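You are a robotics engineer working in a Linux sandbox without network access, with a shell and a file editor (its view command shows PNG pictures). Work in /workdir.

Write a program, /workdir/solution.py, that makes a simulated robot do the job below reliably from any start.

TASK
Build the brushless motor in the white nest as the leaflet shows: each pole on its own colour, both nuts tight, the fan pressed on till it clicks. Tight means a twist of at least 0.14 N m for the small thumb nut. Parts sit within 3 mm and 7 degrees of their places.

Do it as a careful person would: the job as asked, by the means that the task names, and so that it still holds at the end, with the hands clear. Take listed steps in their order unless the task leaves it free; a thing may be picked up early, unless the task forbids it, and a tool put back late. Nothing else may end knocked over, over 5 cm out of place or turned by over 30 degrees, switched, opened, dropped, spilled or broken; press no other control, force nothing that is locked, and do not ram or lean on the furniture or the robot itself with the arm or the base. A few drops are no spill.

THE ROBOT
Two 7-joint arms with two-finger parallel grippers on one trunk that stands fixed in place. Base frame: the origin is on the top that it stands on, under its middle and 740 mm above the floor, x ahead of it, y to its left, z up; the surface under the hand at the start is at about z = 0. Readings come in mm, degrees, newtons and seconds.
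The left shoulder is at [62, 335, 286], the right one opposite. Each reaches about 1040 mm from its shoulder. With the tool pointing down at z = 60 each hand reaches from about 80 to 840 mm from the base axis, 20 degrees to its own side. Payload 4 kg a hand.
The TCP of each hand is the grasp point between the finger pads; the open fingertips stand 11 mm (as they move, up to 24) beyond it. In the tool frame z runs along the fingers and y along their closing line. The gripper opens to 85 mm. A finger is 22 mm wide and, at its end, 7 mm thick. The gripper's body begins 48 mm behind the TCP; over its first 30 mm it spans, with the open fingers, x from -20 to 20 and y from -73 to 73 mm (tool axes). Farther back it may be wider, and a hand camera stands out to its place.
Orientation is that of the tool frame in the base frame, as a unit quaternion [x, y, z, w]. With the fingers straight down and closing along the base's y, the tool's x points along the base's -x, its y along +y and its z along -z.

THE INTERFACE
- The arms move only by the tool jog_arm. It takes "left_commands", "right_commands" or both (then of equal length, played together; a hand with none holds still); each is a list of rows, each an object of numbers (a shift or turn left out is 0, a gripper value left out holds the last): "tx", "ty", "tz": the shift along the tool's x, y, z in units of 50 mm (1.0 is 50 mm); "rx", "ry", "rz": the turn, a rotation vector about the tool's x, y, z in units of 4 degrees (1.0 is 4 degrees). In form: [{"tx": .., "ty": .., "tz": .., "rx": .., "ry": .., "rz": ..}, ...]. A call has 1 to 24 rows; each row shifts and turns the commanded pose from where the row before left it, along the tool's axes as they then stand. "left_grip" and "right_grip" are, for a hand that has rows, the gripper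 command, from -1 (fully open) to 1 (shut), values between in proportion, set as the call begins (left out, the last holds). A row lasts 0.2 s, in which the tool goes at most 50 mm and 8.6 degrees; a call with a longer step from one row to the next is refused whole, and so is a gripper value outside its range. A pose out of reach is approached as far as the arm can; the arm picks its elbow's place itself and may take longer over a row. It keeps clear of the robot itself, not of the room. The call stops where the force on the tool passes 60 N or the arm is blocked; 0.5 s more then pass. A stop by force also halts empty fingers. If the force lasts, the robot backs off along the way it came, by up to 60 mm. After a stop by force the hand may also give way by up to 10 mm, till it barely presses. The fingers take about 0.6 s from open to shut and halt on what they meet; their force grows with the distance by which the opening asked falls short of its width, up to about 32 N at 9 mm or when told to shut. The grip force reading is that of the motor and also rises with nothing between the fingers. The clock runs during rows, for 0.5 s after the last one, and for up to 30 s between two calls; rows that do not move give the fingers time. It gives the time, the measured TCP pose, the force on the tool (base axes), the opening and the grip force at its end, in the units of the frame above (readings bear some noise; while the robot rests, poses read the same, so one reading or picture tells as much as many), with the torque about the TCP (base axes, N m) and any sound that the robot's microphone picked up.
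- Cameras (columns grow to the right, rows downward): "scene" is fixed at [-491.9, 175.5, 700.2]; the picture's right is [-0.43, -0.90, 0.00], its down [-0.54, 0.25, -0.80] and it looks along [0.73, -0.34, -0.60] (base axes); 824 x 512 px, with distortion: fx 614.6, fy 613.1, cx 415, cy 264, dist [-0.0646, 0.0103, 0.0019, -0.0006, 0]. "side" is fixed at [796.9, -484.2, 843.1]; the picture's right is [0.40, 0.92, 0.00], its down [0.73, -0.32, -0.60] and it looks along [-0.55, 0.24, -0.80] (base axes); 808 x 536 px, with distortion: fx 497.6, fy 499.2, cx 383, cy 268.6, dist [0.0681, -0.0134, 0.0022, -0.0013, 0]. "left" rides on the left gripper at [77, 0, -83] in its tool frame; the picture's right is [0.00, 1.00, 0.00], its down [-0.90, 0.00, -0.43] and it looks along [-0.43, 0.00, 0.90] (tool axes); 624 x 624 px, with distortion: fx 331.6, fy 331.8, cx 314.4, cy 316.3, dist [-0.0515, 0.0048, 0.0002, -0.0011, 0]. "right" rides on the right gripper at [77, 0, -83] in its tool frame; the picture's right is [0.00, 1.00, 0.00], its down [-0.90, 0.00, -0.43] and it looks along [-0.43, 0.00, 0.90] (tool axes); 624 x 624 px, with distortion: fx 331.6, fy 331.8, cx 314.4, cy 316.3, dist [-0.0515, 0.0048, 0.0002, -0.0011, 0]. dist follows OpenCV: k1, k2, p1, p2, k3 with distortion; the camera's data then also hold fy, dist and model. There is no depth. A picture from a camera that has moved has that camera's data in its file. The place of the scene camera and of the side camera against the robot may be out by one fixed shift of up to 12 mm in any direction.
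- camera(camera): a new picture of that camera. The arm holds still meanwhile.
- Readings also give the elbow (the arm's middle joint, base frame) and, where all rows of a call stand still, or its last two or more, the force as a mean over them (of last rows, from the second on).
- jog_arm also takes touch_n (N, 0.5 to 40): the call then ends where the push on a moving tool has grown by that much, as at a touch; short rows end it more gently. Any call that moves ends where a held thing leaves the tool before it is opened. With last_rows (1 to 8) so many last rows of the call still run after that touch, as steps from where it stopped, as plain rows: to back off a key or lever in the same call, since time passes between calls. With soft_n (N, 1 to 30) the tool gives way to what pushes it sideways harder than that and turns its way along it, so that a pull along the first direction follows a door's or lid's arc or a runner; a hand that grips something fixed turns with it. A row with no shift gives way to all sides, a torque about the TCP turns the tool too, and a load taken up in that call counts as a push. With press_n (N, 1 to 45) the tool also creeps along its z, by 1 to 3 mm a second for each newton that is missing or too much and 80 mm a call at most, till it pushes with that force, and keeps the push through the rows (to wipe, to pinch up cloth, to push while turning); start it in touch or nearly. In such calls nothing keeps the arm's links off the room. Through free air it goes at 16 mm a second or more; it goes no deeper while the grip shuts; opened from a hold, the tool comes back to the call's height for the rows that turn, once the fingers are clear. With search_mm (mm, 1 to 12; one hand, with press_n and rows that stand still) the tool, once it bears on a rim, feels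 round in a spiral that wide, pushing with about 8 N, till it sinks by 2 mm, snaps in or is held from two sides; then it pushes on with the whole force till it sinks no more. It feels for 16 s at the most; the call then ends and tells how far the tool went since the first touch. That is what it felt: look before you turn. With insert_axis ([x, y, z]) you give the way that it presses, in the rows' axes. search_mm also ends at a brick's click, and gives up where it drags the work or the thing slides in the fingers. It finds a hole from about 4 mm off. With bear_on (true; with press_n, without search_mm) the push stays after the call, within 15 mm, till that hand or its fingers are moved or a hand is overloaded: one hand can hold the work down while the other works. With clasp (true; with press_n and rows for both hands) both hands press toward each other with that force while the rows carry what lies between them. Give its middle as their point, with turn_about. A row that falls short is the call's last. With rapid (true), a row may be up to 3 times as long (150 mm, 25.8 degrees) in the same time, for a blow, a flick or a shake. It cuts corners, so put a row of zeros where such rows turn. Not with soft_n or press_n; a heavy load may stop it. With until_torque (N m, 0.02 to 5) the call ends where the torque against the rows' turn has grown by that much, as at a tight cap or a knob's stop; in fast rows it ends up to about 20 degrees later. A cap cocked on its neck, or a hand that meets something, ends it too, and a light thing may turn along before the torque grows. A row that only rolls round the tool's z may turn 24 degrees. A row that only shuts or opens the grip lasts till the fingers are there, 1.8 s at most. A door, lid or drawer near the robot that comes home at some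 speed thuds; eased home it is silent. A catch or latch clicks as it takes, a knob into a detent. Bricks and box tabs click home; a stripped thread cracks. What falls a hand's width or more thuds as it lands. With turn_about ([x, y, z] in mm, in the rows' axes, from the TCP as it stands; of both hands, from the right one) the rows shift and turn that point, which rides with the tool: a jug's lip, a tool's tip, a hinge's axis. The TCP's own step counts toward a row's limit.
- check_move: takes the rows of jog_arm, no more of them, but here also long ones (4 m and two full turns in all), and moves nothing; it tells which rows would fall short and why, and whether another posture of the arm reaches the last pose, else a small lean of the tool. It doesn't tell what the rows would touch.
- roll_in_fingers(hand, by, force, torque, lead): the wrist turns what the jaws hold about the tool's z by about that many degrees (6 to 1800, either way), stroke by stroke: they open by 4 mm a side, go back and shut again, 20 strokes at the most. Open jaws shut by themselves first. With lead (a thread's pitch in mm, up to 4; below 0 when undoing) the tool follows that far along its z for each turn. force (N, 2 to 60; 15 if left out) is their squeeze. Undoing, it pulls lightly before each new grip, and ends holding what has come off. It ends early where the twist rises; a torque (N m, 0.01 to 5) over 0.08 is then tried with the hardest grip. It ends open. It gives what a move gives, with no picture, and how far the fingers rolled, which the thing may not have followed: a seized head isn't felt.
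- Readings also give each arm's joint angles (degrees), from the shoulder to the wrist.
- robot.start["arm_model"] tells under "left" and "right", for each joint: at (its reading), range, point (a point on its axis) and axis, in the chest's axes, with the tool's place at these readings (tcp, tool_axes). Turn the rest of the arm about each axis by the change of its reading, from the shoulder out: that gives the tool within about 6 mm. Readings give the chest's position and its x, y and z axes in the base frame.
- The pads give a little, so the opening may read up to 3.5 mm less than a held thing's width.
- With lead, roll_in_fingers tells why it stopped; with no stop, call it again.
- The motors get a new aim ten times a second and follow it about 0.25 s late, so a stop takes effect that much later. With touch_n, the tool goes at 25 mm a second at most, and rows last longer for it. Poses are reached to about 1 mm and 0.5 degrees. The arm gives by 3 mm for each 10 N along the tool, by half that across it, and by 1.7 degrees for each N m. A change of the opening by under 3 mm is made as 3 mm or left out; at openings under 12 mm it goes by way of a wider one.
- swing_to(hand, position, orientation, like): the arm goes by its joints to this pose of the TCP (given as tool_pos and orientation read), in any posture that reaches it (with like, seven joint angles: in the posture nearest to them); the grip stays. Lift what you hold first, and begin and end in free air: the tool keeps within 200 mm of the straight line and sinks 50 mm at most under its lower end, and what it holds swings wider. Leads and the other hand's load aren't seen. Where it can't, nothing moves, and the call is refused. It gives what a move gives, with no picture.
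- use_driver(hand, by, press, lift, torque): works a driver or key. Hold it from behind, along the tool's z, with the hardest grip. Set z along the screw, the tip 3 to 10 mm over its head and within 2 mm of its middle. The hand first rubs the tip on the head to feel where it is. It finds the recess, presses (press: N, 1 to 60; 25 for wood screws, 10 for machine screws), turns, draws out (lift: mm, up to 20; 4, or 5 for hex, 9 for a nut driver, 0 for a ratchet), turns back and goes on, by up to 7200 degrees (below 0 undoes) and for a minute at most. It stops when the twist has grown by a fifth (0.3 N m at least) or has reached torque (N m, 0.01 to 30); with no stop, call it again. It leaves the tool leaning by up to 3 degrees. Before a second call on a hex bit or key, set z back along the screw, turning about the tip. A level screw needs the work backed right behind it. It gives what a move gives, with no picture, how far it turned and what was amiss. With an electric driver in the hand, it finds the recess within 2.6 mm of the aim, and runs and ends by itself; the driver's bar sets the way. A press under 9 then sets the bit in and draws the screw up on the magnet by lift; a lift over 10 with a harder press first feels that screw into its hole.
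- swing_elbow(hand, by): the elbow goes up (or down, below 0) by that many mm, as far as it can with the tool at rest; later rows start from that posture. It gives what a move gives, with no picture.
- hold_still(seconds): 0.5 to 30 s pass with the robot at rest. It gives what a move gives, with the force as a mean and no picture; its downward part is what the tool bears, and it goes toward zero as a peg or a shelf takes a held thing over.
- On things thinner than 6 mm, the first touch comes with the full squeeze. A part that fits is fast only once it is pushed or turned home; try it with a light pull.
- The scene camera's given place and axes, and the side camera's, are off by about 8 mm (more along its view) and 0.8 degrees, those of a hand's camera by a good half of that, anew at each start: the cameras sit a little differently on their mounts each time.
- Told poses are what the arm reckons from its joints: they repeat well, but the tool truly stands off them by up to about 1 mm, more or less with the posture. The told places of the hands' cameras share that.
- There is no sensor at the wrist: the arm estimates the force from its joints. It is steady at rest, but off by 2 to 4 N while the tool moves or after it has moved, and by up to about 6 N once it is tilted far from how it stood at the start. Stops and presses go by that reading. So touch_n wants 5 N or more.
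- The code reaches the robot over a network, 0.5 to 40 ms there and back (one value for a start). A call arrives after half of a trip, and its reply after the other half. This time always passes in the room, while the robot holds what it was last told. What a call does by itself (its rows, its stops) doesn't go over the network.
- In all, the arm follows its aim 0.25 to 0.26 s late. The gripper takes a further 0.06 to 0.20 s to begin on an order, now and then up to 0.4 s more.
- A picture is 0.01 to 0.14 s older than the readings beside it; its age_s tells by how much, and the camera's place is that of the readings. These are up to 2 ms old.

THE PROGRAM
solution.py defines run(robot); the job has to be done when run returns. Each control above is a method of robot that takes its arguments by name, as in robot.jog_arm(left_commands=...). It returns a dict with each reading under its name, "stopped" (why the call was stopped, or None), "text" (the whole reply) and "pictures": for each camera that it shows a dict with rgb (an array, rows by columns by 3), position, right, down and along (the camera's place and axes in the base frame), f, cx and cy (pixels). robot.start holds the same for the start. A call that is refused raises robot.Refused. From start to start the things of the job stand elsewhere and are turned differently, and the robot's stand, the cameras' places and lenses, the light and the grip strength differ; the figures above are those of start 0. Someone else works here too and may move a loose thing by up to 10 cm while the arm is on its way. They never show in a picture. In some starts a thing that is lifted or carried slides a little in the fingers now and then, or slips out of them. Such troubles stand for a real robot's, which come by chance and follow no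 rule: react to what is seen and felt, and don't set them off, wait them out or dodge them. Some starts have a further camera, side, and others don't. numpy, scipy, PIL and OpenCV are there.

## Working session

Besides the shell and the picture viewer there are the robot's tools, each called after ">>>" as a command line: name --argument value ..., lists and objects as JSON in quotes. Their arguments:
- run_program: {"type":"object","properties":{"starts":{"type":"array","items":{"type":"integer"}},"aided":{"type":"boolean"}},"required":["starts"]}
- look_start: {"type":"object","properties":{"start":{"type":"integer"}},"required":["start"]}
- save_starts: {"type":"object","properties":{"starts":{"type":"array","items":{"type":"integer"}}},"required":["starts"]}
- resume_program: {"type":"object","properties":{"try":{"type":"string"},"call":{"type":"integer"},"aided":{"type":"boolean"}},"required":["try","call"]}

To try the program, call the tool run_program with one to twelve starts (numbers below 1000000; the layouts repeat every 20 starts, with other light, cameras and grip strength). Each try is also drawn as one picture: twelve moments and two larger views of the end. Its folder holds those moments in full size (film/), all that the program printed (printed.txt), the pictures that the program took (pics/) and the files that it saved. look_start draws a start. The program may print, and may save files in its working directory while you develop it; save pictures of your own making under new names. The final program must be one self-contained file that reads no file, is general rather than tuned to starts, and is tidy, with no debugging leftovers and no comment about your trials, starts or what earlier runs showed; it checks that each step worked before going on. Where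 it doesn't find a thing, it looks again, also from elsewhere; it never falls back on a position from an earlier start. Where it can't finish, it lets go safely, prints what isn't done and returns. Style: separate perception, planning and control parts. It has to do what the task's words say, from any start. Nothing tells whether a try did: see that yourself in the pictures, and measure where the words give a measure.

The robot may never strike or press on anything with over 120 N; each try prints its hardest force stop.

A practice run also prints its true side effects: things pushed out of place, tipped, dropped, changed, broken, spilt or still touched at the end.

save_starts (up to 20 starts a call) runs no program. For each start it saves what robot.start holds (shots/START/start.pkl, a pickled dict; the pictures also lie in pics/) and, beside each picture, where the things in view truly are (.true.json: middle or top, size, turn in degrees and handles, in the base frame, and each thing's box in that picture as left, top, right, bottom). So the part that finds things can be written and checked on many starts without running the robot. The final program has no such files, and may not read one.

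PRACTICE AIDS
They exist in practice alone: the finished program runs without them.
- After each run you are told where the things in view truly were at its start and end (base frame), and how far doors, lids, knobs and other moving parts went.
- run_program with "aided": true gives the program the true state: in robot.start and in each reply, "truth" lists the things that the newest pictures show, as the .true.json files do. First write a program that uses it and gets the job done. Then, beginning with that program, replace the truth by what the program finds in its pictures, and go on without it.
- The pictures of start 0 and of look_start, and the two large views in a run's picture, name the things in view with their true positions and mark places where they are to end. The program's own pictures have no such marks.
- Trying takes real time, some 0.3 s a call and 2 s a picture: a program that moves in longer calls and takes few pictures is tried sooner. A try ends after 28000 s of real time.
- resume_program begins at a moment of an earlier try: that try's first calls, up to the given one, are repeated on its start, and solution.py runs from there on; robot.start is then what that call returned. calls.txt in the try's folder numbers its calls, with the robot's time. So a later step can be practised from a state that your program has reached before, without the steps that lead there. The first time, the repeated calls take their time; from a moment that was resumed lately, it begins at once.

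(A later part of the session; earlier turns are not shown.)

```bash
cd /workdir; cut -c1-170 runs/030_start81/log.txt | head -150
```

```text
calib left [299.1 -49.6   0. ] [-3.   1.2 -3.6] 6
calib right [299.9 -49.8   0. ] [ 7.8  3.5 -2. ] 6
parts 67 missing [] lying []
--- 67 t152 front flange r [106. 141.  36.] pitch 0 w56/72 c12
    70 look front flange: [-1.2 -0.1 -0.2] 0deg s0.82 l312 truth-est [ 0.4 -0.  -0.2] dyaw 0 tilt 0
    76 width 56.0
    77 measure_load front flange: [ 0.5 -0.1 -0.1] 0.0deg s0.73 l416
    81 measure_load front flange: [ 0.2 -0.  -0.3] -0.0deg s0.74 l414
    81 nest_in nest: [-0.  -0.3 -0.1] 0.1deg s0.85 l222
    85 feel free [-0.1  0.1 -0.8] F[ 0. -1.  5.]
    89 check_seat front flange: [-1.   0.3 -0.2] -0.0deg s0.84 l336
    seat truth-est [ 0.4 -0.2 -0.4] dyaw 0 tilt 0
--- 89 t197 red pole r [214. -55.  18.] pitch 0 w12/28 c3
    93 look red pole: [ 0.3  0.1 -0. ] 0deg s1.00 l114 truth-est [-0.3 -0.1 -0.2] dyaw -1 tilt 0
    99 width 12.0
    100 measure_load red pole: [ 0.1 -0.  -0. ] -0.7deg s0.56 l123
    103 measure_load red pole: [ 0.  0. -0.] -0.0deg s0.54 l123
    103 nest_in nest: [-0.2 -0.1  0. ] 0.1deg s0.99 l105
    107 feel hit [0.1 0.1 0.1] F[ 0. -0.  2.]
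    111 check_seat red pole: [ 0.2  0.3 -0. ] 0.5deg s0.86 l111
    seat truth-est [ 0.4 -0.9 -0. ] dyaw 0 tilt 0
--- 111 t220 yellow pole r [306.  70.  18.] pitch 0 w12/28 c4
    115 look yellow pole: [-0.2  0.2  0. ] 1deg s1.00 l114 truth-est [-0.2 -0.1 -0.1] dyaw 0 tilt 0
    121 width 12.0
    122 measure_load yellow pole: [-0.2 -0.3 -0. ] -0.3deg s0.60 l122
    126 measure_load yellow pole: [ 0.  -0.  -0.1] -0.0deg s0.65 l122
    126 nest_in nest: [-0.1  0.1  0. ] 0.1deg s0.95 l93
    130 feel hit [-0.3  0.1  0. ] F[-0. -1.  1.]
    134 check_seat yellow pole: [-0.4  0.7 -0. ] -0.2deg s0.93 l111
    seat truth-est [ 1.  -0.3 -0. ] dyaw 0 tilt 0
--- 134 t247 blue pole r [ 420. -463.   18.] pitch 0 w12/28 c8
    138 look blue pole: [0.4 0.7 0. ] 1deg s0.99 l116 truth-est [-0.3 -0.9 -0.3] dyaw 0 tilt 0
    144 width 12.0
    145 measure_load blue pole: [-0.1 -0.2 -0. ] -1.0deg s0.62 l123
    148 measure_load blue pole: [ 0. -0. -0.] -0.0deg s0.50 l123
    148 nest_in nest: [-0.   0.2 -0. ] -0.0deg s0.99 l108
    152 feel hit [ 0.4 -0.4  0.3] F[ 0. -1.  1.]
    156 check_seat blue pole: [ 0.6  0.2 -0. ] 0.6deg s1.00 l111
    seat truth-est [-0.4 -0.4  0. ] dyaw 1 tilt 0
--- 156 t278 yellow pole r [ 414. -173.   18.] pitch 0 w12/28 c4
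    159 look yellow pole: [-0.4  0.4  0. ] 1deg s1.00 l114 truth-est [ 0.6 -0.6 -0.1] dyaw -0 tilt 0
    165 width 12.0
    166 measure_load yellow pole: [-0.1  0.   0. ] 0.2deg s0.67 l124
    170 measure_load yellow pole: [-0. -0. -2.] -0.0deg s0.49 l122
    170 nest_in nest: [-0. -0. -0.] -0.1deg s1.00 l110
    174 feel free [-0.3  1.3 16.3] F[ 1. -1.  1.]
    178 feel hit [-0.   0.1  8.3] F[ 0. -1.  2.]
    182 check_seat yellow pole: [ 1.  -0.8  0. ] 0.8deg s1.00 l32
    seat truth-est [-0.9 -0.1  0. ] dyaw 2 tilt 0
--- 182 t308 red pole r [ 377. -349.   18.] pitch 0 w12/28 c4
    186 look red pole: [0.1 0.5 0. ] 1deg s1.00 l114 truth-est [ 0.2 -0.2 -0.2] dyaw 1 tilt 0
    192 width 12.0
    193 measure_load red pole: [ 0.  -0.3 -0. ] -0.5deg s0.57 l123
    196 measure_load red pole: [0. 0. 0.] -0.0deg s0.70 l124
    196 nest_in nest: [ 0.1  0.2 -0. ] 0.1deg s0.99 l100
    200 feel free [-0.4 -1.4 16.5] F[ 0.  0. -0.]
    204 feel hit [ 0.2  0.2 10.8] F[ 1. -1.  2.]
    208 check_seat red pole: [0.6 0.7 0. ] -0.3deg s1.00 l36
    seat truth-est [ 0.5 -0.5  0. ] dyaw -1 tilt 0
--- 208 t337 blue pole r [ 422. -127.   18.] pitch 0 w12/28 c7
    212 look blue pole: [ 0.  -0.3 -0. ] 0deg s1.00 l116 truth-est [-0.3 -0.3 -0.4] dyaw 1 tilt 0
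    218 width 12.0
    219 measure_load blue pole: [-0.2 -0.2 -0. ] 0.2deg s0.54 l122
  ! 221 swing r  at [ 422.  -127.6   64.3] F [ 0.8 -1.2 -2.2] w 0.0 t 350.8 stopped (right hand): the held thing left the tool; the commanded pose is now the measured 
PRINT 221 Trouble: the blue pole slipped out of the fingers
RECOVER 221
parts 259 missing [] lying [('blue pole', array([ 431., -105.,    6.]))]
--- 259 t431 blue pole l [ 431. -105.    6.] -> stop [ 170. -220.    0.] tilt 0 pitch -20 w24/40 c29
    262 look blue pole: [ 0.8 -0.7 -0. ] 2deg s0.73 l164 truth-est [ 0.9 -0.6 -0.1] dyaw 0 tilt 90
    268 width 22.0
    269 measure_load blue pole: [-0.1  0.4 -0. ] 0.7deg s0.19 l195
PRINT 271 Trouble: it found no way there; nothing moved
RECOVER 271
    275 measure_load blue pole: [ 0.  -0.  -0.4] 0.0deg s0.17 l195
    279 feel hit [ 178.2 -215.6   28.6] F[1. 1. 3.]
parts 319 missing [] lying [('blue pole', array([ 170., -220.,    6.]))]
--- 319 t551 blue pole r [ 170. -220.    6.] -> stop [110. 100.   0.] tilt 0 pitch -30 w24/40 c30
    323 look blue pole: [-0.3 -0.  -0.1] 1deg s0.64 l160 truth-est [-0.2 -0.9  0.2] dyaw 0 tilt 90
    329 width 23.2
    330 measure_load blue pole: [0.9 0.1 0. ] -0.3deg s0.33 l140
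    334 measure_load blue pole: [-0.   0.   5.6] 0.0deg s0.17 l153
    338 feel hit [128.7 111.   31.3] F[-1. -2.  1.]
--- 341 t592 blue pole r [110. 100.  18.] pitch 0 w12/28 c6
    345 look blue pole: [-2.5  1.4 -0. ] 18deg s0.97 l117 truth-est [ 0.5 -0.4  0. ] dyaw 0 tilt 0
--- 345 t601 blue pole r [108. 101.  18.] pitch 0 w12/28 c3
    348 look blue pole: [0.2 0.1 0. ] 0deg s0.99 l114 truth-est [ 0.3 -0.5  0. ] dyaw 0 tilt 0
    354 width 12.0
    355 measure_load blue pole: [ 0.2 -0.3 -0. ] -1.4deg s0.59 l124
    358 measure_load blue pole: [ 0. -0. -0.] 0.0deg s0.66 l124
    358 nest_in nest: [ 0.1  0.4 -0. ] 0.1deg s1.00 l86
    362 feel free [-0.7 -2.2 16.1] F[ 0.  0. -0.]
    366 feel hit [ 1.  -0.  10.9] F[-0. -1.  0.]
    370 check_seat blue pole: [ 0.2 -0.3  0. ] 0.1deg s1.00 l39
    seat truth-est [-0.7 -0.   0. ] dyaw -2 tilt 0
--- 370 t627 rotor r [396.  76.  56.] pitch 0 w6/22 c3
    373 look rotor: [-0.8 -0.2 -0. ] 1deg s0.80 l60 truth-est [ 0.2 -0.3 -0.1] dyaw 0 tilt 0
    379 width 6.1
    380 measure_load rotor: [ 0.9 -0.2  0. ] -0.3deg s0.90 l136
    383 measure_load rotor: [-0.  0. -0.] -0.0deg s0.88 l136
    383 nest_in nest: [-0.2  0.5 -0. ] -0.1deg s1.00 l70
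    387 feel hit [ 0.   0.6 -0.1] F[-0. -1.  1.]
    391 check_seat rotor: [0. 0. 0.] 0.0deg s0.00 l0
    seat truth-est [-0.   0.3  0. ] dyaw 0 tilt 0
--- 391 t655 connection ring r [325. 248.   6.] pitch 0 w48/64 c12
    395 look connection ring: [ 1.4 -0.2 -0.2] 2deg s0.98 l382 truth-est [-0.1 -0.1  0.3] dyaw 3 tilt 0
    401 width 47.7
    402 measure_load connection ring: [ 0.2 -0.2  0.1] -0.3deg s0.95 l376
    405 measure_load connection ring: [-0. -0.  0.] 0.0deg s0.80 l376
    405 nest_in nest: [-0.1  0.  -0. ] -0.0deg s0.95 l92
    409 feel hit [0.1 0.2 0.2] F[ 0. -1.  0.]
    413 check_seat connection ring: [-0.3  0.1 -0.2] 0.2deg s0.73 l273
    seat truth-est [0.  0.7 0.3] dyaw 0 tilt 0
--- 413 t685 housing r [178. 244.  25.] pitch 0 w56/72 c4
    416 look housing: [-0.6 -0.1 -0.2] 2deg s0.96 l394 truth-est [ 0.4 -0.7 -0.6] dyaw 0 tilt 0
    422 width 56.0
    423 measure_load housing: [-0.  -0.1 -0.1] 0.1deg s0.96 l399
    427 measure_load housing: [ 0.1  0.  -0.1] 0.0deg s0.95 l399
    427 nest_in nest: [ 0.4 -0.  -0. ] -0.0deg s0.98 l81
    431 feel hit [-0.2 -0.3  0.4] F[ 1. -1.  1.]
    435 check_seat housing: [-0.2  0.1  0.2] 0.2deg s0.94 l330
    seat truth-est [0.1 0.2 0. ] dyaw 0 tilt 0
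--- 435 t712 bearing r [456. -55.   3.] pitch 0 w22/38 c3
    439 look bearing: [ 0.1 -0.2 -0.1] 1deg s1.00 l171 truth-est [-0.  -0.1  0.7] dyaw 0 tilt 0
    445 width 21.7
    446 measure_load bearing: [ 0.  -0.2 -0. ] -0.1deg s1.00 l194
    450 measure_load bearing: [ 0.1 -0.  -0.1] -0.0deg s1.00 l194
    450 nest_in nest: [ 0.2 -0.1 -0.1] -0.1deg s0.98 l92
    454 feel hit [-0.3  0.3 25.7] F[ 0. -1.  0.]
    470 pushed [ 0.1 -0.1 10.6] F[-0.  0. 23.]
    478 feel hit [300.  -49.9 139. ] F[-1. -1. -1.]
    491 pushed [ 0.4  0.4 -0.2] F[-4. -6. 50.]
    493 check_seat bearing: [-1.3  0.2 -0.1] 0.0deg s0.91 l87
    seat truth-est [0.2 1.  0.1] dyaw 0 tilt 0
--- 493 t763 rear flange r [ 463. -313.    4.] pitch 0 w56/72 c6
    497 look rear flange: [0.2 0.8 1. ] 0deg s1.00 l537 truth-est [-0.2 -0.3 -0. ] dyaw -0 tilt 0
    503 width 56.0
    504 measure_load rear flange: [-0.1 -0.1  0.2] 0.0deg s1.00 l544
    508 measure_load rear flange: [-0.  -0.   0.1] -0.0deg s0.81 l546
    508 nest_in nest: [-0.2 -0.2 -0. ] -0.1deg s0.97 l92
    512 feel hit [ 0.1 -0.2 -0.5] F[ 1. -1.  1.]
    516 check_seat rear flange: [-0.6  0.1 -0.3] 0.2deg s0.78 l478
    seat truth-est [ 0.2 -0.4 -0.5] dyaw 0 tilt 0
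--- 516 t790 thumb nut l [ 135. -109.    7.] pitch 0 w20/36 c9
    524 look thumb nut: [-0.2  0.5  0. ] 1deg s0.56 l150 truth-est [ 0.6 -0.7  0.4] dyaw 0 tilt 0
    530 width 19.9
    531 measure_load thumb nut: [-0.1  0.1  0. ] -0.0deg s0.49 l141
    534 measure_load thumb nut: [ 0.   0.  -0.8] -0.0deg s0.59 l141
    534 nest_in nest: [ 0.4 -0.  -0.1] 0.1deg s0.94 l81
    538 feel hit [-0.2  0.1  2.9] F[0. 3. 1.]
    539 roll z 127.1 
```

```bash
cd /workdir
cut -c1-150 runs/030_start81/log.txt | tail -n +151; echo ======; grep -n -A22 -e "^--- .* thumb nut" runs/030_start84/log.txt | cut -c1-150 | head -44; grep " roll_" runs/030_start84/moves.txt | cut -c1-170; grep -n -e "^---" -e PRINT runs/030_start84/log.txt | cut -c1-110 | head -8
```

```text
    540 roll z 126.5 
  ! 541 roll_ l {'by': 1800, 'lead': 0.8, 'torque': 0.2} at [298.5 -85.4 126.4] F [ 0.2  1.1 -0.5] w 29.6 t 1006.4 the twist at the wrist rose to the 
    541 roll z 126.4 the twist at the wrist rose to the torque asked for
    543 check_seat thumb nut: [-1.8 -0.1 -0. ] 0.0deg s0.43 l126
    seat truth-est [ 0.7 -0.9 -0.7] dyaw 0 tilt 0
--- 543 t1007 thumb nut l [ 291. -447.    7.] -> stop [  70. -180.    0.] tilt 0 pitch 20 w20/36 c27
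    546 look thumb nut: [-0.3  0.3  0.1] 4deg s0.96 l156 truth-est [ 0.9 -0.5  0.2] dyaw 0 tilt 0
    552 width 19.2
    553 measure_load thumb nut: [ 0.3  0.  -0. ] -0.0deg s0.69 l141
    557 measure_load thumb nut: [-0.  -0.   0.1] -0.0deg s0.45 l141
    561 feel hit [  71.8 -174.6   27.1] F[-0.  0.  2.]
--- 564 t1044 thumb nut l [  70. -180.    7.] pitch 0 w20/36 c7
    567 look thumb nut: [-0.3 -0.   0. ] 3deg s0.68 l150 truth-est [ 0.3 -1.   0.2] dyaw 0 tilt 0
    573 width 19.9
    574 measure_load thumb nut: [ 0.5 -0.   0. ] 0.0deg s0.67 l142
    577 measure_load thumb nut: [-0.   0.  -1.8] 0.0deg s0.30 l140
    577 nest_in nest: [ 0.3 -0.4 -0.1] -0.3deg s0.94 l93
    581 feel hit [-0.   0.3  4.1] F[0. 0. 2.]
    582 roll z 129.4 
    583 roll z 129.5 
  ! 584 roll_ l {'by': 1800, 'lead': 0.8, 'torque': 0.2} at [299.3 -14.3 129.5] F [-1.3  3.2  0.1] w 30.4 t 1241.3 the twist at the wrist rose to the 
    584 roll z 129.5 the twist at the wrist rose to the torque asked for
    586 check_seat thumb nut: [-0.6 -0.5  0. ] -0.0deg s0.58 l128
    seat truth-est [ 0.4 -0.2 -0.7] dyaw 0 tilt 0
--- 586 t1242 fan l [220.  39.   8.] pitch 0 w44/60 c3
    590 look fan: [-0.6 -0.1  0. ] 2deg s1.00 l111 truth-est [ 0.9 -0.6  0.4] dyaw 0 tilt 0
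    596 width 43.5
    597 measure_load fan: [-0.3  0.1  0. ] 0.1deg s0.96 l136
    601 measure_load fan: [-0.  -0.   0.1] 0.0deg s0.64 l136
    601 nest_in nest: [ 0.3  0.1 -0. ] 0.3deg s0.98 l82
    605 feel hit [-0.2 -0.3  1.3] F[-1. -2.  2.]
    613 feel hit [299.  -49.1 143.6] F[-0.  2.  2.]
  ! 617 jog_a l  at [299.5 -50.  142.1] F [-2.2  5.8 24.9] w 0.0 t 1281.9  snap
    621 pushed [ 0.6 -0.7 -0.9] F[-4. 10. 45.]
    623 check_seat fan: [-1.1 -0.9 -0. ] 0.2deg s0.80 l129
    seat truth-est [ 1.  -1.7  0.5] dyaw 0 tilt 0
PRINT 626 The motor is built.
END 626 t1296 real 1811
======
128:--- 422 t624 thumb nut l [177. -62.   7.] pitch 0 w20/36 c7
129-    426 look thumb nut: [-1.  -1.4  0. ] 2deg s0.57 l150 truth-est [1.2 2.  0.2] dyaw 0 tilt 0
130-    432 width 20.1
131-    433 measure_load thumb nut: [ 0.3 -0.3 -0. ] 0.0deg s0.54 l138
132-    436 measure_load thumb nut: [-0.   0.  -1.3] 0.0deg s0.49 l140
133-    436 nest_in nest: [ 0.3 -0.  -0.1] 0.2deg s0.96 l82
134-    440 feel hit [-0.2 -0.7  2.6] F[ 1. -0.  2.]
135-    441 roll z 131.9 
136-  ! 442 roll_ l {'by': 1800, 'lead': 0.8, 'torque': 0.2} at [297.9  12.3 135. ] F [ 0.1 -0.1  0.7] w 0.0 t 789.5 the grip shut on nothing 
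137-    442 roll z 135.0 the grip shut on nothing
138-  ! 443 roll_ l {'by': 1800, 'lead': 0.8, 'torque': 0.2} at [297.9  12.3 135. ] F [ 0.2 -0.2  0.5] w 0.0 t 791.6 the jaws are shut, and hold nothi
139-    443 roll z 135.0 the jaws are shut, and hold nothing
140-  ! 444 roll_ l {'by': 1800, 'lead': 0.8, 'torque': 0.2} at [297.9  12.3 135. ] F [ 0.1 -0.1  0.5] w 0.0 t 793.6 the jaws are shut, and hold nothi
141-    444 roll z 135.0 the jaws are shut, and hold nothing
142-  ! 445 roll_ l {'by': 1800, 'lead': 0.8, 'torque': 0.2} at [297.9  12.3 135. ] F [ 0.3 -0.1  0.6] w 0.0 t 795.6 the jaws are shut, and hold nothi
143-    445 roll z 135.0 the jaws are shut, and hold nothing
144-  ! 446 roll_ l {'by': 1800, 'lead': 0.8, 'torque': 0.2} at [297.9  12.3 135. ] F [ 0.1 -0.2  0.4] w 0.0 t 797.6 the jaws are shut, and hold nothi
145-    446 roll z 135.0 the jaws are shut, and hold nothing
146-PRINT 446 Trouble: the nut does not get tight
147-RECOVER 446
148-parts 484 missing ['thumb nut'] lying []
149:--- 484 t875 thumb nut r [191. 105.   7.] pitch 0 w20/36 c6
150-    488 look thumb nut: [ 0.4 -0.   0.1] 1deg s0.77 l148 truth-est [-0.3 -0.5  0.3] dyaw 0 tilt 0
151-    494 width 20.1
152-    495 measure_load thumb nut: [0.2 0.1 0. ] 0.0deg s0.78 l142
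153-    499 measure_load thumb nut: [-0.  -0.  -0.2] 0.0deg s0.95 l142
154-    499 nest_in nest: [-0.  -0.1 -0.1] 0.1deg s0.94 l102
155-    503 feel hit [-0.  -0.1  3.4] F[ 1. -1.  2.]
156-    504 roll z 127.5 
157-    505 roll z 125.6 
158-  ! 506 roll_ r {'by': 1800, 'lead': 0.8, 'torque': 0.2} at [300.8  85.7 126.1] F [ 2.4 -1.3 -0.4] w 29.7 t 1072.6 the twist at the wrist rose to 
159-    506 roll z 126.1 the twist at the wrist rose to the torque asked for
160-    508 check_seat thumb nut: [-0.5  0.2  0.1] -0.0deg s0.98 l132
161-    seat truth-est [ 0.1 -0.3 -0.7] dyaw 0 tilt 0
162-PRINT 508 Trouble: no thumb nut was found that a hand can take
163-RECOVER 508
164-parts 548 missing ['thumb nut'] lying []
165-PRINT 548 Trouble: no thumb nut was found that a hand can take
166-RECOVER 548
167-parts 586 missing ['thumb nut'] lying []
168-PRINT 586 Trouble: no thumb nut was found that a hand can take
169-RECOVER 586
170-parts 625 missing ['thumb nut'] lying []
171-PRINT 625 Trouble: no thumb nut was found that a hand can take
441 roll_ l {'by': 1800, 'lead': 0.8, 'torque': 0.2} at [298.2  11.8 131.9] F [ 1.8 -0.9  0.8] w 30.7 t 720.7  
442 roll_ l {'by': 1800, 'lead': 0.8, 'torque': 0.2} at [297.9  12.3 135. ] F [ 0.1 -0.1  0.7] w 0.0 t 789.5 the grip shut on nothing 
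443 roll_ l {'by': 1800, 'lead': 0.8, 'torque': 0.2} at [297.9  12.3 135. ] F [ 0.2 -0.2  0.5] w 0.0 t 791.6 the jaws are shut, and hold nothing 
444 roll_ l {'by': 1800, 'lead': 0.8, 'torque': 0.2} at [297.9  12.3 135. ] F [ 0.1 -0.1  0.5] w 0.0 t 793.6 the jaws are shut, and hold nothing 
445 roll_ l {'by': 1800, 'lead': 0.8, 'torque': 0.2} at [297.9  12.3 135. ] F [ 0.3 -0.1  0.6] w 0.0 t 795.6 the jaws are shut, and hold nothing 
446 roll_ l {'by': 1800, 'lead': 0.8, 'torque': 0.2} at [297.9  12.3 135. ] F [ 0.1 -0.2  0.4] w 0.0 t 797.6 the jaws are shut, and hold nothing 
504 roll_ r {'by': 1800, 'lead': 0.8, 'torque': 0.2} at [299.1  85.7 127.5] F [1.2 0.1 0. ] w 30.7 t 964.1  
505 roll_ r {'by': 1800, 'lead': 0.8, 'torque': 0.2} at [300.1  85.1 125.6] F [ 1.4 -0.6  0.9] w 30.4 t 1034.9  
506 roll_ r {'by': 1800, 'lead': 0.8, 'torque': 0.2} at [300.8  85.7 126.1] F [ 2.4 -1.3 -0.4] w 29.7 t 1072.6 the twist at the wrist rose to the torque asked for 
4:--- 66 t157 front flange l [428. 320.  36.] pitch 0 w56/72 c13
13:--- 91 t211 red pole l [ 328. -130.   22.] pitch 0 w12/28 c3
22:--- 114 t236 yellow pole l [414. -18.  18.] pitch 0 w12/28 c3
31:--- 136 t259 blue pole l [ 427. -153.   18.] pitch 0 w12/28 c4
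40:--- 158 t284 yellow pole l [ 486. -186.   18.] pitch 0 w12/28 c5
50:--- 183 t314 blue pole l [138.  52.  18.] pitch 0 w12/28 c8
60:--- 209 t347 red pole l [ 243. -134.    6.] -> stop [ 130. -160.    0.] tilt 0 pitch -20 w24/40 c22
66:--- 231 t378 red pole l [ 130. -160.   18.] pitch 0 w12/28 c7
```

```bash
cd /workdir && wc -l src/*.py dev/*.py && ls runs | tail -5
```

```text
   162 src/a_base.py
   248 src/b_vision.py
   187 src/c_models.py
   242 src/c_search.py
   415 src/d_plan.py
   120 src/e_control.py
   279 src/f_job.py
     5 dev/build.py
    39 dev/c1.py
    21 dev/c2.py
    20 dev/c3.py
    14 dev/c4.py
    18 dev/c5.py
  1653 dev/core.py
    38 dev/dbg.py
   100 dev/exp.py
    16 dev/off.py
    22 dev/show.py
     5 dev/sol_trial.py
    99 dev/trial.py
   131 dev/vis.py
    92 dev/xlib.py
  3926 total
029_start77
029_start78
029_start79
030_start81
030_start84
```

```bash
cd /workdir && cat src/f_job.py
```

```text
# ======================================================================================
# The job
# ======================================================================================

POST_HEIGHT = 340.0
# Where a hand looks over the bench from: distance and bearing from its shoulder, and its turn.
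POSTS = ((200, 80, 60), (260, 0, 60), (200, 0, 90), (420, -40, 0), (260, 20, -90), (200, -60, -60), (200, -120, -90))
# Where it looks at the nest from: shift to the side, height and turn.
NEST_POSTS = ((0, 230, 0), (0, 130, -75), (45, 130, 0), (0, 90, 0), (-45, 130, 0), (0, 130, 75))
# The shifts to try, in this order, where a part catches on the way into its seat.
SHIFTS = [np.zeros(3)] + [radius * heading(angle + 45 * ring) for ring, radius in enumerate((0.9, 1.3, 2.0))
                          for angle in (0, 180, 90, 270)]
NUT_TORQUE, NUT_LEAD = 0.2, 0.8
MOST_TROUBLES = 14


class Job:
    def __init__(self, robot):
        self.robot = robot
        self.hands = [Hand(robot, side) for side in ("left", "right")]
        self.scene = Scene([hand.arm.shoulder for hand in self.hands])
        self.steps = [list(seats) for seats in STEPS]
        self.busy = self.hands[0]
        self.surveys = 0

    def build(self):
        """Works through the leaflet; after any trouble it looks again and goes on from there."""
        for troubles in range(MOST_TROUBLES):
            try:
                if troubles:
                    self.recover()
                self.get_ready()
                while self.steps:
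                    self.carry(self.steps[0])
                    self.steps = [seats for seats in self.steps if seats]
                break
            except (Trouble, self.robot.Refused) as trouble:
                print("Trouble:", trouble)
        self.stand_clear()
        left = [seat.kind.name for seats in self.steps for seat in seats]
        print("Not done: " + ", ".join(left) if left else "The motor is built.")

    # ---- Looking over the bench ----

    def post(self, hand, radius, azimuth, turn=0.0):
        azimuth, turn = azimuth * hand.arm.sign, turn * hand.arm.sign
        return pointing_down(hand.arm.shoulder + radius * heading(azimuth), azimuth + 180 + turn, 10).at_height(POST_HEIGHT)

    def nest_post(self, hand, aside, height, turn):
        yaw = bearing_of(self.scene.nest.p - hand.arm.shoulder) + 180
        return pointing_down(self.scene.nest.p + height * UP + aside * heading(yaw + 90), yaw + turn)

    def park(self, hand):
        hand.travel(self.scene, self.post(hand, 280, 100))

    def use(self, hand):
        """Only one hand is over the bench at a time."""
        if self.busy is not hand:
            self.park(self.busy)
        self.busy = hand

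    def look_from(self, hand, poses):
        self.use(hand)
        hand.set_opening(0)
        views = []
        for pose in poses:
            with contextlib.suppress(NoWay):
                hand.travel(self.scene, pose)
                views.append(hand.look())
        return views

    def in_turn(self):
        return sorted(self.hands, key=lambda hand: hand is not self.busy)

    def survey(self):
        """Pictures of the whole bench, each time from slightly different places."""
        shift = (0, 12, -12, 6, -6)[self.surveys % 5]
        self.surveys += 1
        views = []
        for hand in self.in_turn():
            poses = [self.post(hand, radius, azimuth + shift, turn) for radius, azimuth, turn in POSTS]
            if hand.nest is not None:
                poses.append(self.nest_post(hand, 0, 200, -60 * hand.arm.sign))
            views += self.look_from(hand, poses[::-1] if hand is self.busy and hand.nest else poses)
        return views

    def calibrate(self, hand, views):
        """Finds how the hand's camera truly sits, and with it the nest; gives the new pictures."""
        near = self.look_from(hand, [self.nest_post(hand, *post) for post in NEST_POSTS])
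        views = near + [view for view in views if view.mount is hand.mount and view.shows(self.scene.nest @ circle(40, NEST_TOP))]
        hand.mount.true = hand.mount.told
        fit = fit_pose(NEST.model, self.scene.nest, views, reaches=(20, 14, 10, 8, 8, 8, 5), mount_freedom=(9, 9, 9, 0.5, 0.5, 0.5))
        if len(near) < 4 or fit.score < 0.6:
            raise Trouble("the pictures of the nest do not agree")
        hand.nest = self.scene.nest = fit.pose
        return near

    def get_ready(self):
        """Finds out where everything is."""
        scene = self.scene
        if scene.bare is None:
            for hand in self.hands:
                hand.move(hand.aim.at_height(max(POST_HEIGHT, hand.aim.p[2])))
            self.use(self.hands[1])
        views = self.survey()
        if scene.bare is None:
            scene.find_nest_and_leaflet(views)
            if scene.nest is None or scene.leaflet is None:
                raise Trouble("the nest or the leaflet was not found")
            for hand in self.in_turn():
                views += self.calibrate(hand, views)[:1]
            scene.find_nest_and_leaflet(views, keep_nest=True)
        if scene.find_parts(views) and self.surveys == 1:
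            scene.find_parts(views + self.survey())

    # ---- Taking a part and setting it down ----

    def carry(self, seats):
        """Brings a part into one of these seats, by way of free places where need be."""
        for _ in range(8):
            plan = plan_carry(self.scene, self.hands, self.busy, seats)
            if plan is None:
                raise Trouble(f"no {seats[0].kind.name} was found that a hand can take")
            if not self.approach(plan.hand, plan.thing, plan.grip):
                continue
            self.take(plan.hand, plan.thing, plan.grip)
            if plan.seat is None:
                self.set_down(plan.hand, plan.pose)
            else:
                self.fit(plan.hand, plan.seat, plan.pose)
                seats.remove(plan.seat)
                return
        raise Trouble(f"the {seats[0].kind.name} would not come into a good grip")

    def approach(self, hand, thing, grip):
        """Goes near a thing and looks at it; tells whether it lies as the plan took it to."""
        self.use(hand)
        hand.set_opening(grip.opening)
        hand.travel(self.scene, grip.approach(thing))
        view = hand.look()
        hiders = self.scene.in_front(thing, view)
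        fit = fit_thing(thing, [view], hiders, (12, 8, 5, 3, 2), 0.3)
        if fit.score < 0.45 or fit.length < 30:
            raise Trouble(f"the {thing.kind.name} is not where it was")
        before, thing.pose = thing.pose, fit.pose
        if thing.kind is RING:
            thing.pose = fit.pose @ upright((0, 0, 0), tab_turn(view, fit.pose))
        return norm(thing.pose.p - before.p) < 5 and norm(rotvec(thing.pose.R @ before.R.T)) < 8

    def take(self, hand, thing, grip):
        tool = grip.tool(thing)
        hand.move(grip.approach(thing))
        if not hand.move(tool.raised(3), 10, touch_n=8):
            raise Trouble(f"the fingers met something near the {thing.kind.name}")
        hand.home_in(tool)
        if not hand.close_on(grip.pinch.width):
            raise Trouble(f"the fingers did not close on the {thing.kind.name}")
        hand.load = grip.held(thing, hand.pose)
        self.scene.loose.remove(thing)
        self.measure_load(hand, hand.look(), lifted=False)
        hand.move(hand.aim.raised(35 if thing.kind is ROTOR else 14))

    def measure_load(self, hand, view, lifted):
        """Finds how the part sits in the fingers: closing shifts it sideways, and later it may sink."""
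        load, tool = hand.load, view.tool
        axes = upright((0, 0, 0), tool.yaw).R
        freedom = (0.15, 0.1, 3, 0, 0, 0.3) if lifted else (2, 0.5, 0.1, 0, 0, 2)
        fit = fit_pose(load.kind.model, tool @ load.pose, [view], freedom, (8, 6, 4, 2.5, 2), axes=axes)
        if fit.score > 0.35:
            load.pose = tool.inv @ fit.pose

    def set_down(self, hand, pose):
        """Sets the held part down on the mat."""
        hand.travel(self.scene, hover_pose(self.scene, hand.load, pose))
        self.measure_load(hand, hand.look(), lifted=True)
        hand.home_in((pose @ hand.load.pose.inv).raised(5))
        if not hand.feel_down(12, step=1.0):
            raise Trouble(f"the {hand.load.kind.name} did not touch the mat")
        hand.move(hand.pose.raised(0.5))
        self.scene.loose.append(Thing(hand.load.kind, pose))
        depth = fingertip(0) - (hand.load.points[:, 2].min() - 8)
        hand.release(12)
        hand.move(hand.aim @ Pose((0, 0, -depth)), 15)

    # ---- Fitting a part ----

    def fit(self, hand, seat, pose):
        """Puts the held part into its seat, makes it fast and checks it."""
        scene, kind = self.scene, seat.kind
        hand.travel(scene, hover_pose(scene, hand.load, pose))
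        view = hand.look()
        self.measure_load(hand, view, lifted=True)
        nest = scene.nest_in(view, hand.nest, Thing(kind, view.tool @ hand.load.pose))
        part = Thing(kind, nest @ scene.nest.inv @ pose)
        rest = hand.force[2]
        self.lower(hand, seat, part.pose @ hand.load.pose.inv, nest, rest)
        if kind is NUT:
            self.tighten(hand)
        else:
            hand.move(hand.pose.raised(0.5))
            hand.release(6)
        scene.built.append(part)
        self.rise(hand)
        if kind in (BEARING, FAN):
            self.press_home(hand, part)
            self.rise(hand)
        self.check_seat(hand, part)

    def lower(self, hand, seat, tool, nest, rest):
        """Lowers the held part to a tool pose, feeling about where it catches on the way."""
        height = seat.entry + 3
        if seat.kind in POLES.values() and seat.entry > seat.play > 6:
            outward = 1.5 * nest.R @ seat.pose.R[:, 0]
            hand.home_in(tool.shifted(outward).raised(height))
            hand.feel_down(height - 16)
            height = hand.pose.p[2] - tool.p[2]
        for shift in SHIFTS:
            hand.home_in(tool.shifted(shift).raised(height))
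            hand.feel_down(height + 3)
            if seat.kind is BEARING:
                hand.push_to(tool.shifted(shift), 22, rest)
            height = hand.pose.p[2] - tool.p[2]
            if height < seat.play:
                return
            hand.move(hand.pose.raised(2))
            height += 1
        raise Trouble(f"the {seat.kind.name} does not go into its seat")

    def tighten(self, hand):
        """Runs the nut that is between the fingers down its stud till it is tight."""
        for _ in range(6):
            if "torque" in hand.roll(by=1800, lead=NUT_LEAD, torque=NUT_TORQUE):
                return
        raise Trouble("the nut does not get tight")

    def press_home(self, hand, part):
        """Presses the bearing down with a fingertip on each side of the shaft, or the fan by its hub."""
        hand.set_opening(10 if part.kind is BEARING else 0)
        tool = Pose(part.pose @ (0, 0, part.kind.height + fingertip(hand.opening)), hand.aim.R)
        height = hand.aim.p[2] - tool.p[2]
        hand.home_in(tool.raised(min(height - 3, 26 if part.kind is BEARING else 8)))
        rest = hand.force[2]
        hand.feel_down(hand.aim.p[2] - tool.p[2] + 3)
        hand.push_to(tool, 45, rest)

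    def rise(self, hand):
        """Takes the fingers straight up till they are clear of the motor."""
        top = max(thing.points[:, 2].max() for thing in self.scene.fixtures()[:1] + self.scene.built)
        hand.move(hand.pose.at_height(max(hand.pose.p[2] + 5, top + fingertip(0) + 12)), 15)

    def check_seat(self, hand, part):
        view = hand.look()
        fit_pose(part.kind.model, part.pose, [view], (2, 2, 0.3, 0, 0, 3), hiders=self.scene.in_front(part, view))

    # ---- Getting out of trouble ----

    def recover(self):
        """Frees the working hand and takes it up, so that the bench can be looked over again."""
        hand = self.busy
        hand.jog([{}, {}])
        if hand.load is None:
            hand.set_opening(max(hand.opening + 4, min(hand.width + 6, hand.opening + 18)))
        lowest = hand.pose.p[2] - fingertip(0) - (0 if hand.load is None else hand.load.kind.height)
        hand.move(hand.pose.raised(max(125 - lowest, 0)), 15)
        if hand.load is not None:
            pose = plan_aside(self.scene, hand)
            if pose is None:
                raise Trouble(f"there is no free place for the {hand.load.kind.name}")
            self.set_down(hand, pose)

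    def stand_clear(self):
        with contextlib.suppress(Trouble, self.robot.Refused):
            if self.steps:
                self.recover()
            self.park(self.busy)


def run(robot):
    Job(robot).build()
```

```bash
cd /workdir && cat src/e_control.py
```

```text
# ======================================================================================
# Control: one hand's moves
# ======================================================================================

class Trouble(Exception):
    """A step did not go as planned; the job looks again and goes on from what it finds."""


class NoWay(Trouble):
    """No clear way leads to a pose."""


class Hand:
    """Moves one arm and its gripper, and keeps its latest readings."""

    def __init__(self, robot, side):
        self.robot, self.side = robot, side
        self.arm = Kinematics(robot.start, side)
        self.mount = Mount(self.arm.tool.inv @ camera_pose(robot.start["pictures"][side]))
        self.load = None            # the held thing, with its pose in the tool frame
        self.width = 0.0            # the opening at which it was gripped
        self.nest = None            # where this arm's readings and camera put the nest
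        self.aim = None
        self.read(robot.start)

    def read(self, reply):
        self.reply = reply
        self.pose = Pose(reply[self.side + "_tool_pos"],
                         Rotation.from_quat(reply[self.side + "_orientation"]).as_matrix())
        self.force = np.array(reply[self.side + "_wrist_force"], float)
        self.opening = float(reply[self.side + "_gripper_width"])
        self.joints = np.array(reply[self.side + "_joint angles"], float)
        if reply["stopped"] or self.aim is None or norm(self.aim.p - self.pose.p) > 2:
            self.aim = self.pose
        if self.load is not None and self.opening < max(self.width - 5, 1.5):
            name, self.load = self.load.kind.name, None
            raise Trouble(f"the {name} slipped out of the fingers")
        return not reply["stopped"]

    def look(self):
        return View(self.robot.camera(camera=self.side)["pictures"][self.side], self.mount, self.pose, self.opening)

    def swing(self, goal, joints):
        reply = self.robot.swing_to(hand=self.side, position=goal.p.tolist(), like=joints.tolist(),
                                    orientation=Rotation.from_matrix(goal.R).as_quat().tolist())
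        self.aim = goal
        return self.read(reply)

    def jog(self, rows, grip=None, **options):
        if grip is not None:
            options[self.side + "_grip"] = grip
        return self.read(self.robot.jog_arm(**{self.side + "_commands": rows}, **options))

    def move(self, goal, step=30.0, **options):
        """Goes straight to a pose; tells whether it got there without a stop."""
        start = self.aim
        turn = rotvec(start.R.T @ goal.R)
        count = int(min(24, max(1, np.ceil(norm(goal.p - start.p) / step), np.ceil(norm(turn) / 6))))
        rows = []
        for k in range(count):
            shift = (goal.p - start.p) @ start.R @ rot(*(turn * k / count)) / count
            rows.append(dict(zip(("tx", "ty", "tz", "rx", "ry", "rz"), np.r_[shift / 50, turn / count / 4].tolist())))
        self.aim = goal
        return self.jog(rows, **options)

    def feel_down(self, depth, force=6.0, step=1.5):
        """Goes down by at most `depth`; tells whether something was touched on the way."""
        return not self.move(self.aim.raised(-depth), step, touch_n=force)

    def home_in(self, goal):
        """Comes down on a pose in short steps, taking out what the arm is off sideways."""
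        bias = np.zeros(3)
        for height in (3.0, 1.5, 0.0):
            self.move(goal.raised(height).shifted(bias))
            bias += 0.4 * (goal.p - self.pose.p) * (1, 1, 0)

    def push_to(self, goal, force, rest):
        """Pushes straight down on a pose till it bears `force` more than `rest`, there or on the way."""
        for _ in range(40):
            missing = force - (self.force[2] - rest)
            if missing < 1 or self.pose.p[2] < goal.p[2] - 3:
                break
            off = (goal.p - self.pose.p) * (1, 1, 0)
            self.move(self.aim.shifted(0.4 * off).raised(-np.clip(0.3 * missing, 1, 3.5)))

    def set_opening(self, opening):
        self.jog([{}], grip=float(np.clip(1 - opening / 42.5, -1, 1)))

    def close_on(self, width):
        """Grips with full force; tells whether the fingers met something of that width."""
        self.set_opening(max(width - 14, 0))
        self.width = self.opening
        return max(width - 4.5, 1.5) < self.opening < width + 2.5

    def roll(self, **options):
        """Turns what is between the fingers and leaves them open; tells why it stopped."""
        self.load = self.aim = None
        self.read(self.robot.roll_in_fingers(hand=self.side, **options))
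        return self.reply["stopped"] or ""

    def release(self, extra):
        self.load = None
        self.set_opening(self.opening + extra)

    def travel(self, scene, goal):
        """Goes to a pose by a way that is clear of all known things."""
        load = np.zeros((0, 3)) if self.load is None else self.load.points
        sweeper = Sweeper(self.arm, scene.obstacles(self.arm), self.opening, load)
        legs = plan_way(sweeper, self.pose, self.joints, goal)
        if legs is None:
            raise NoWay("no clear way was found")
        for pose, joints in legs:
            if joints is None:
                arrived = self.move(pose)
            else:
                arrived = all(self.swing(*leg) for leg in split_swing(self.arm, self.joints, pose, joints))
            if not arrived:
                raise Trouble("the arm was stopped on its way")
```

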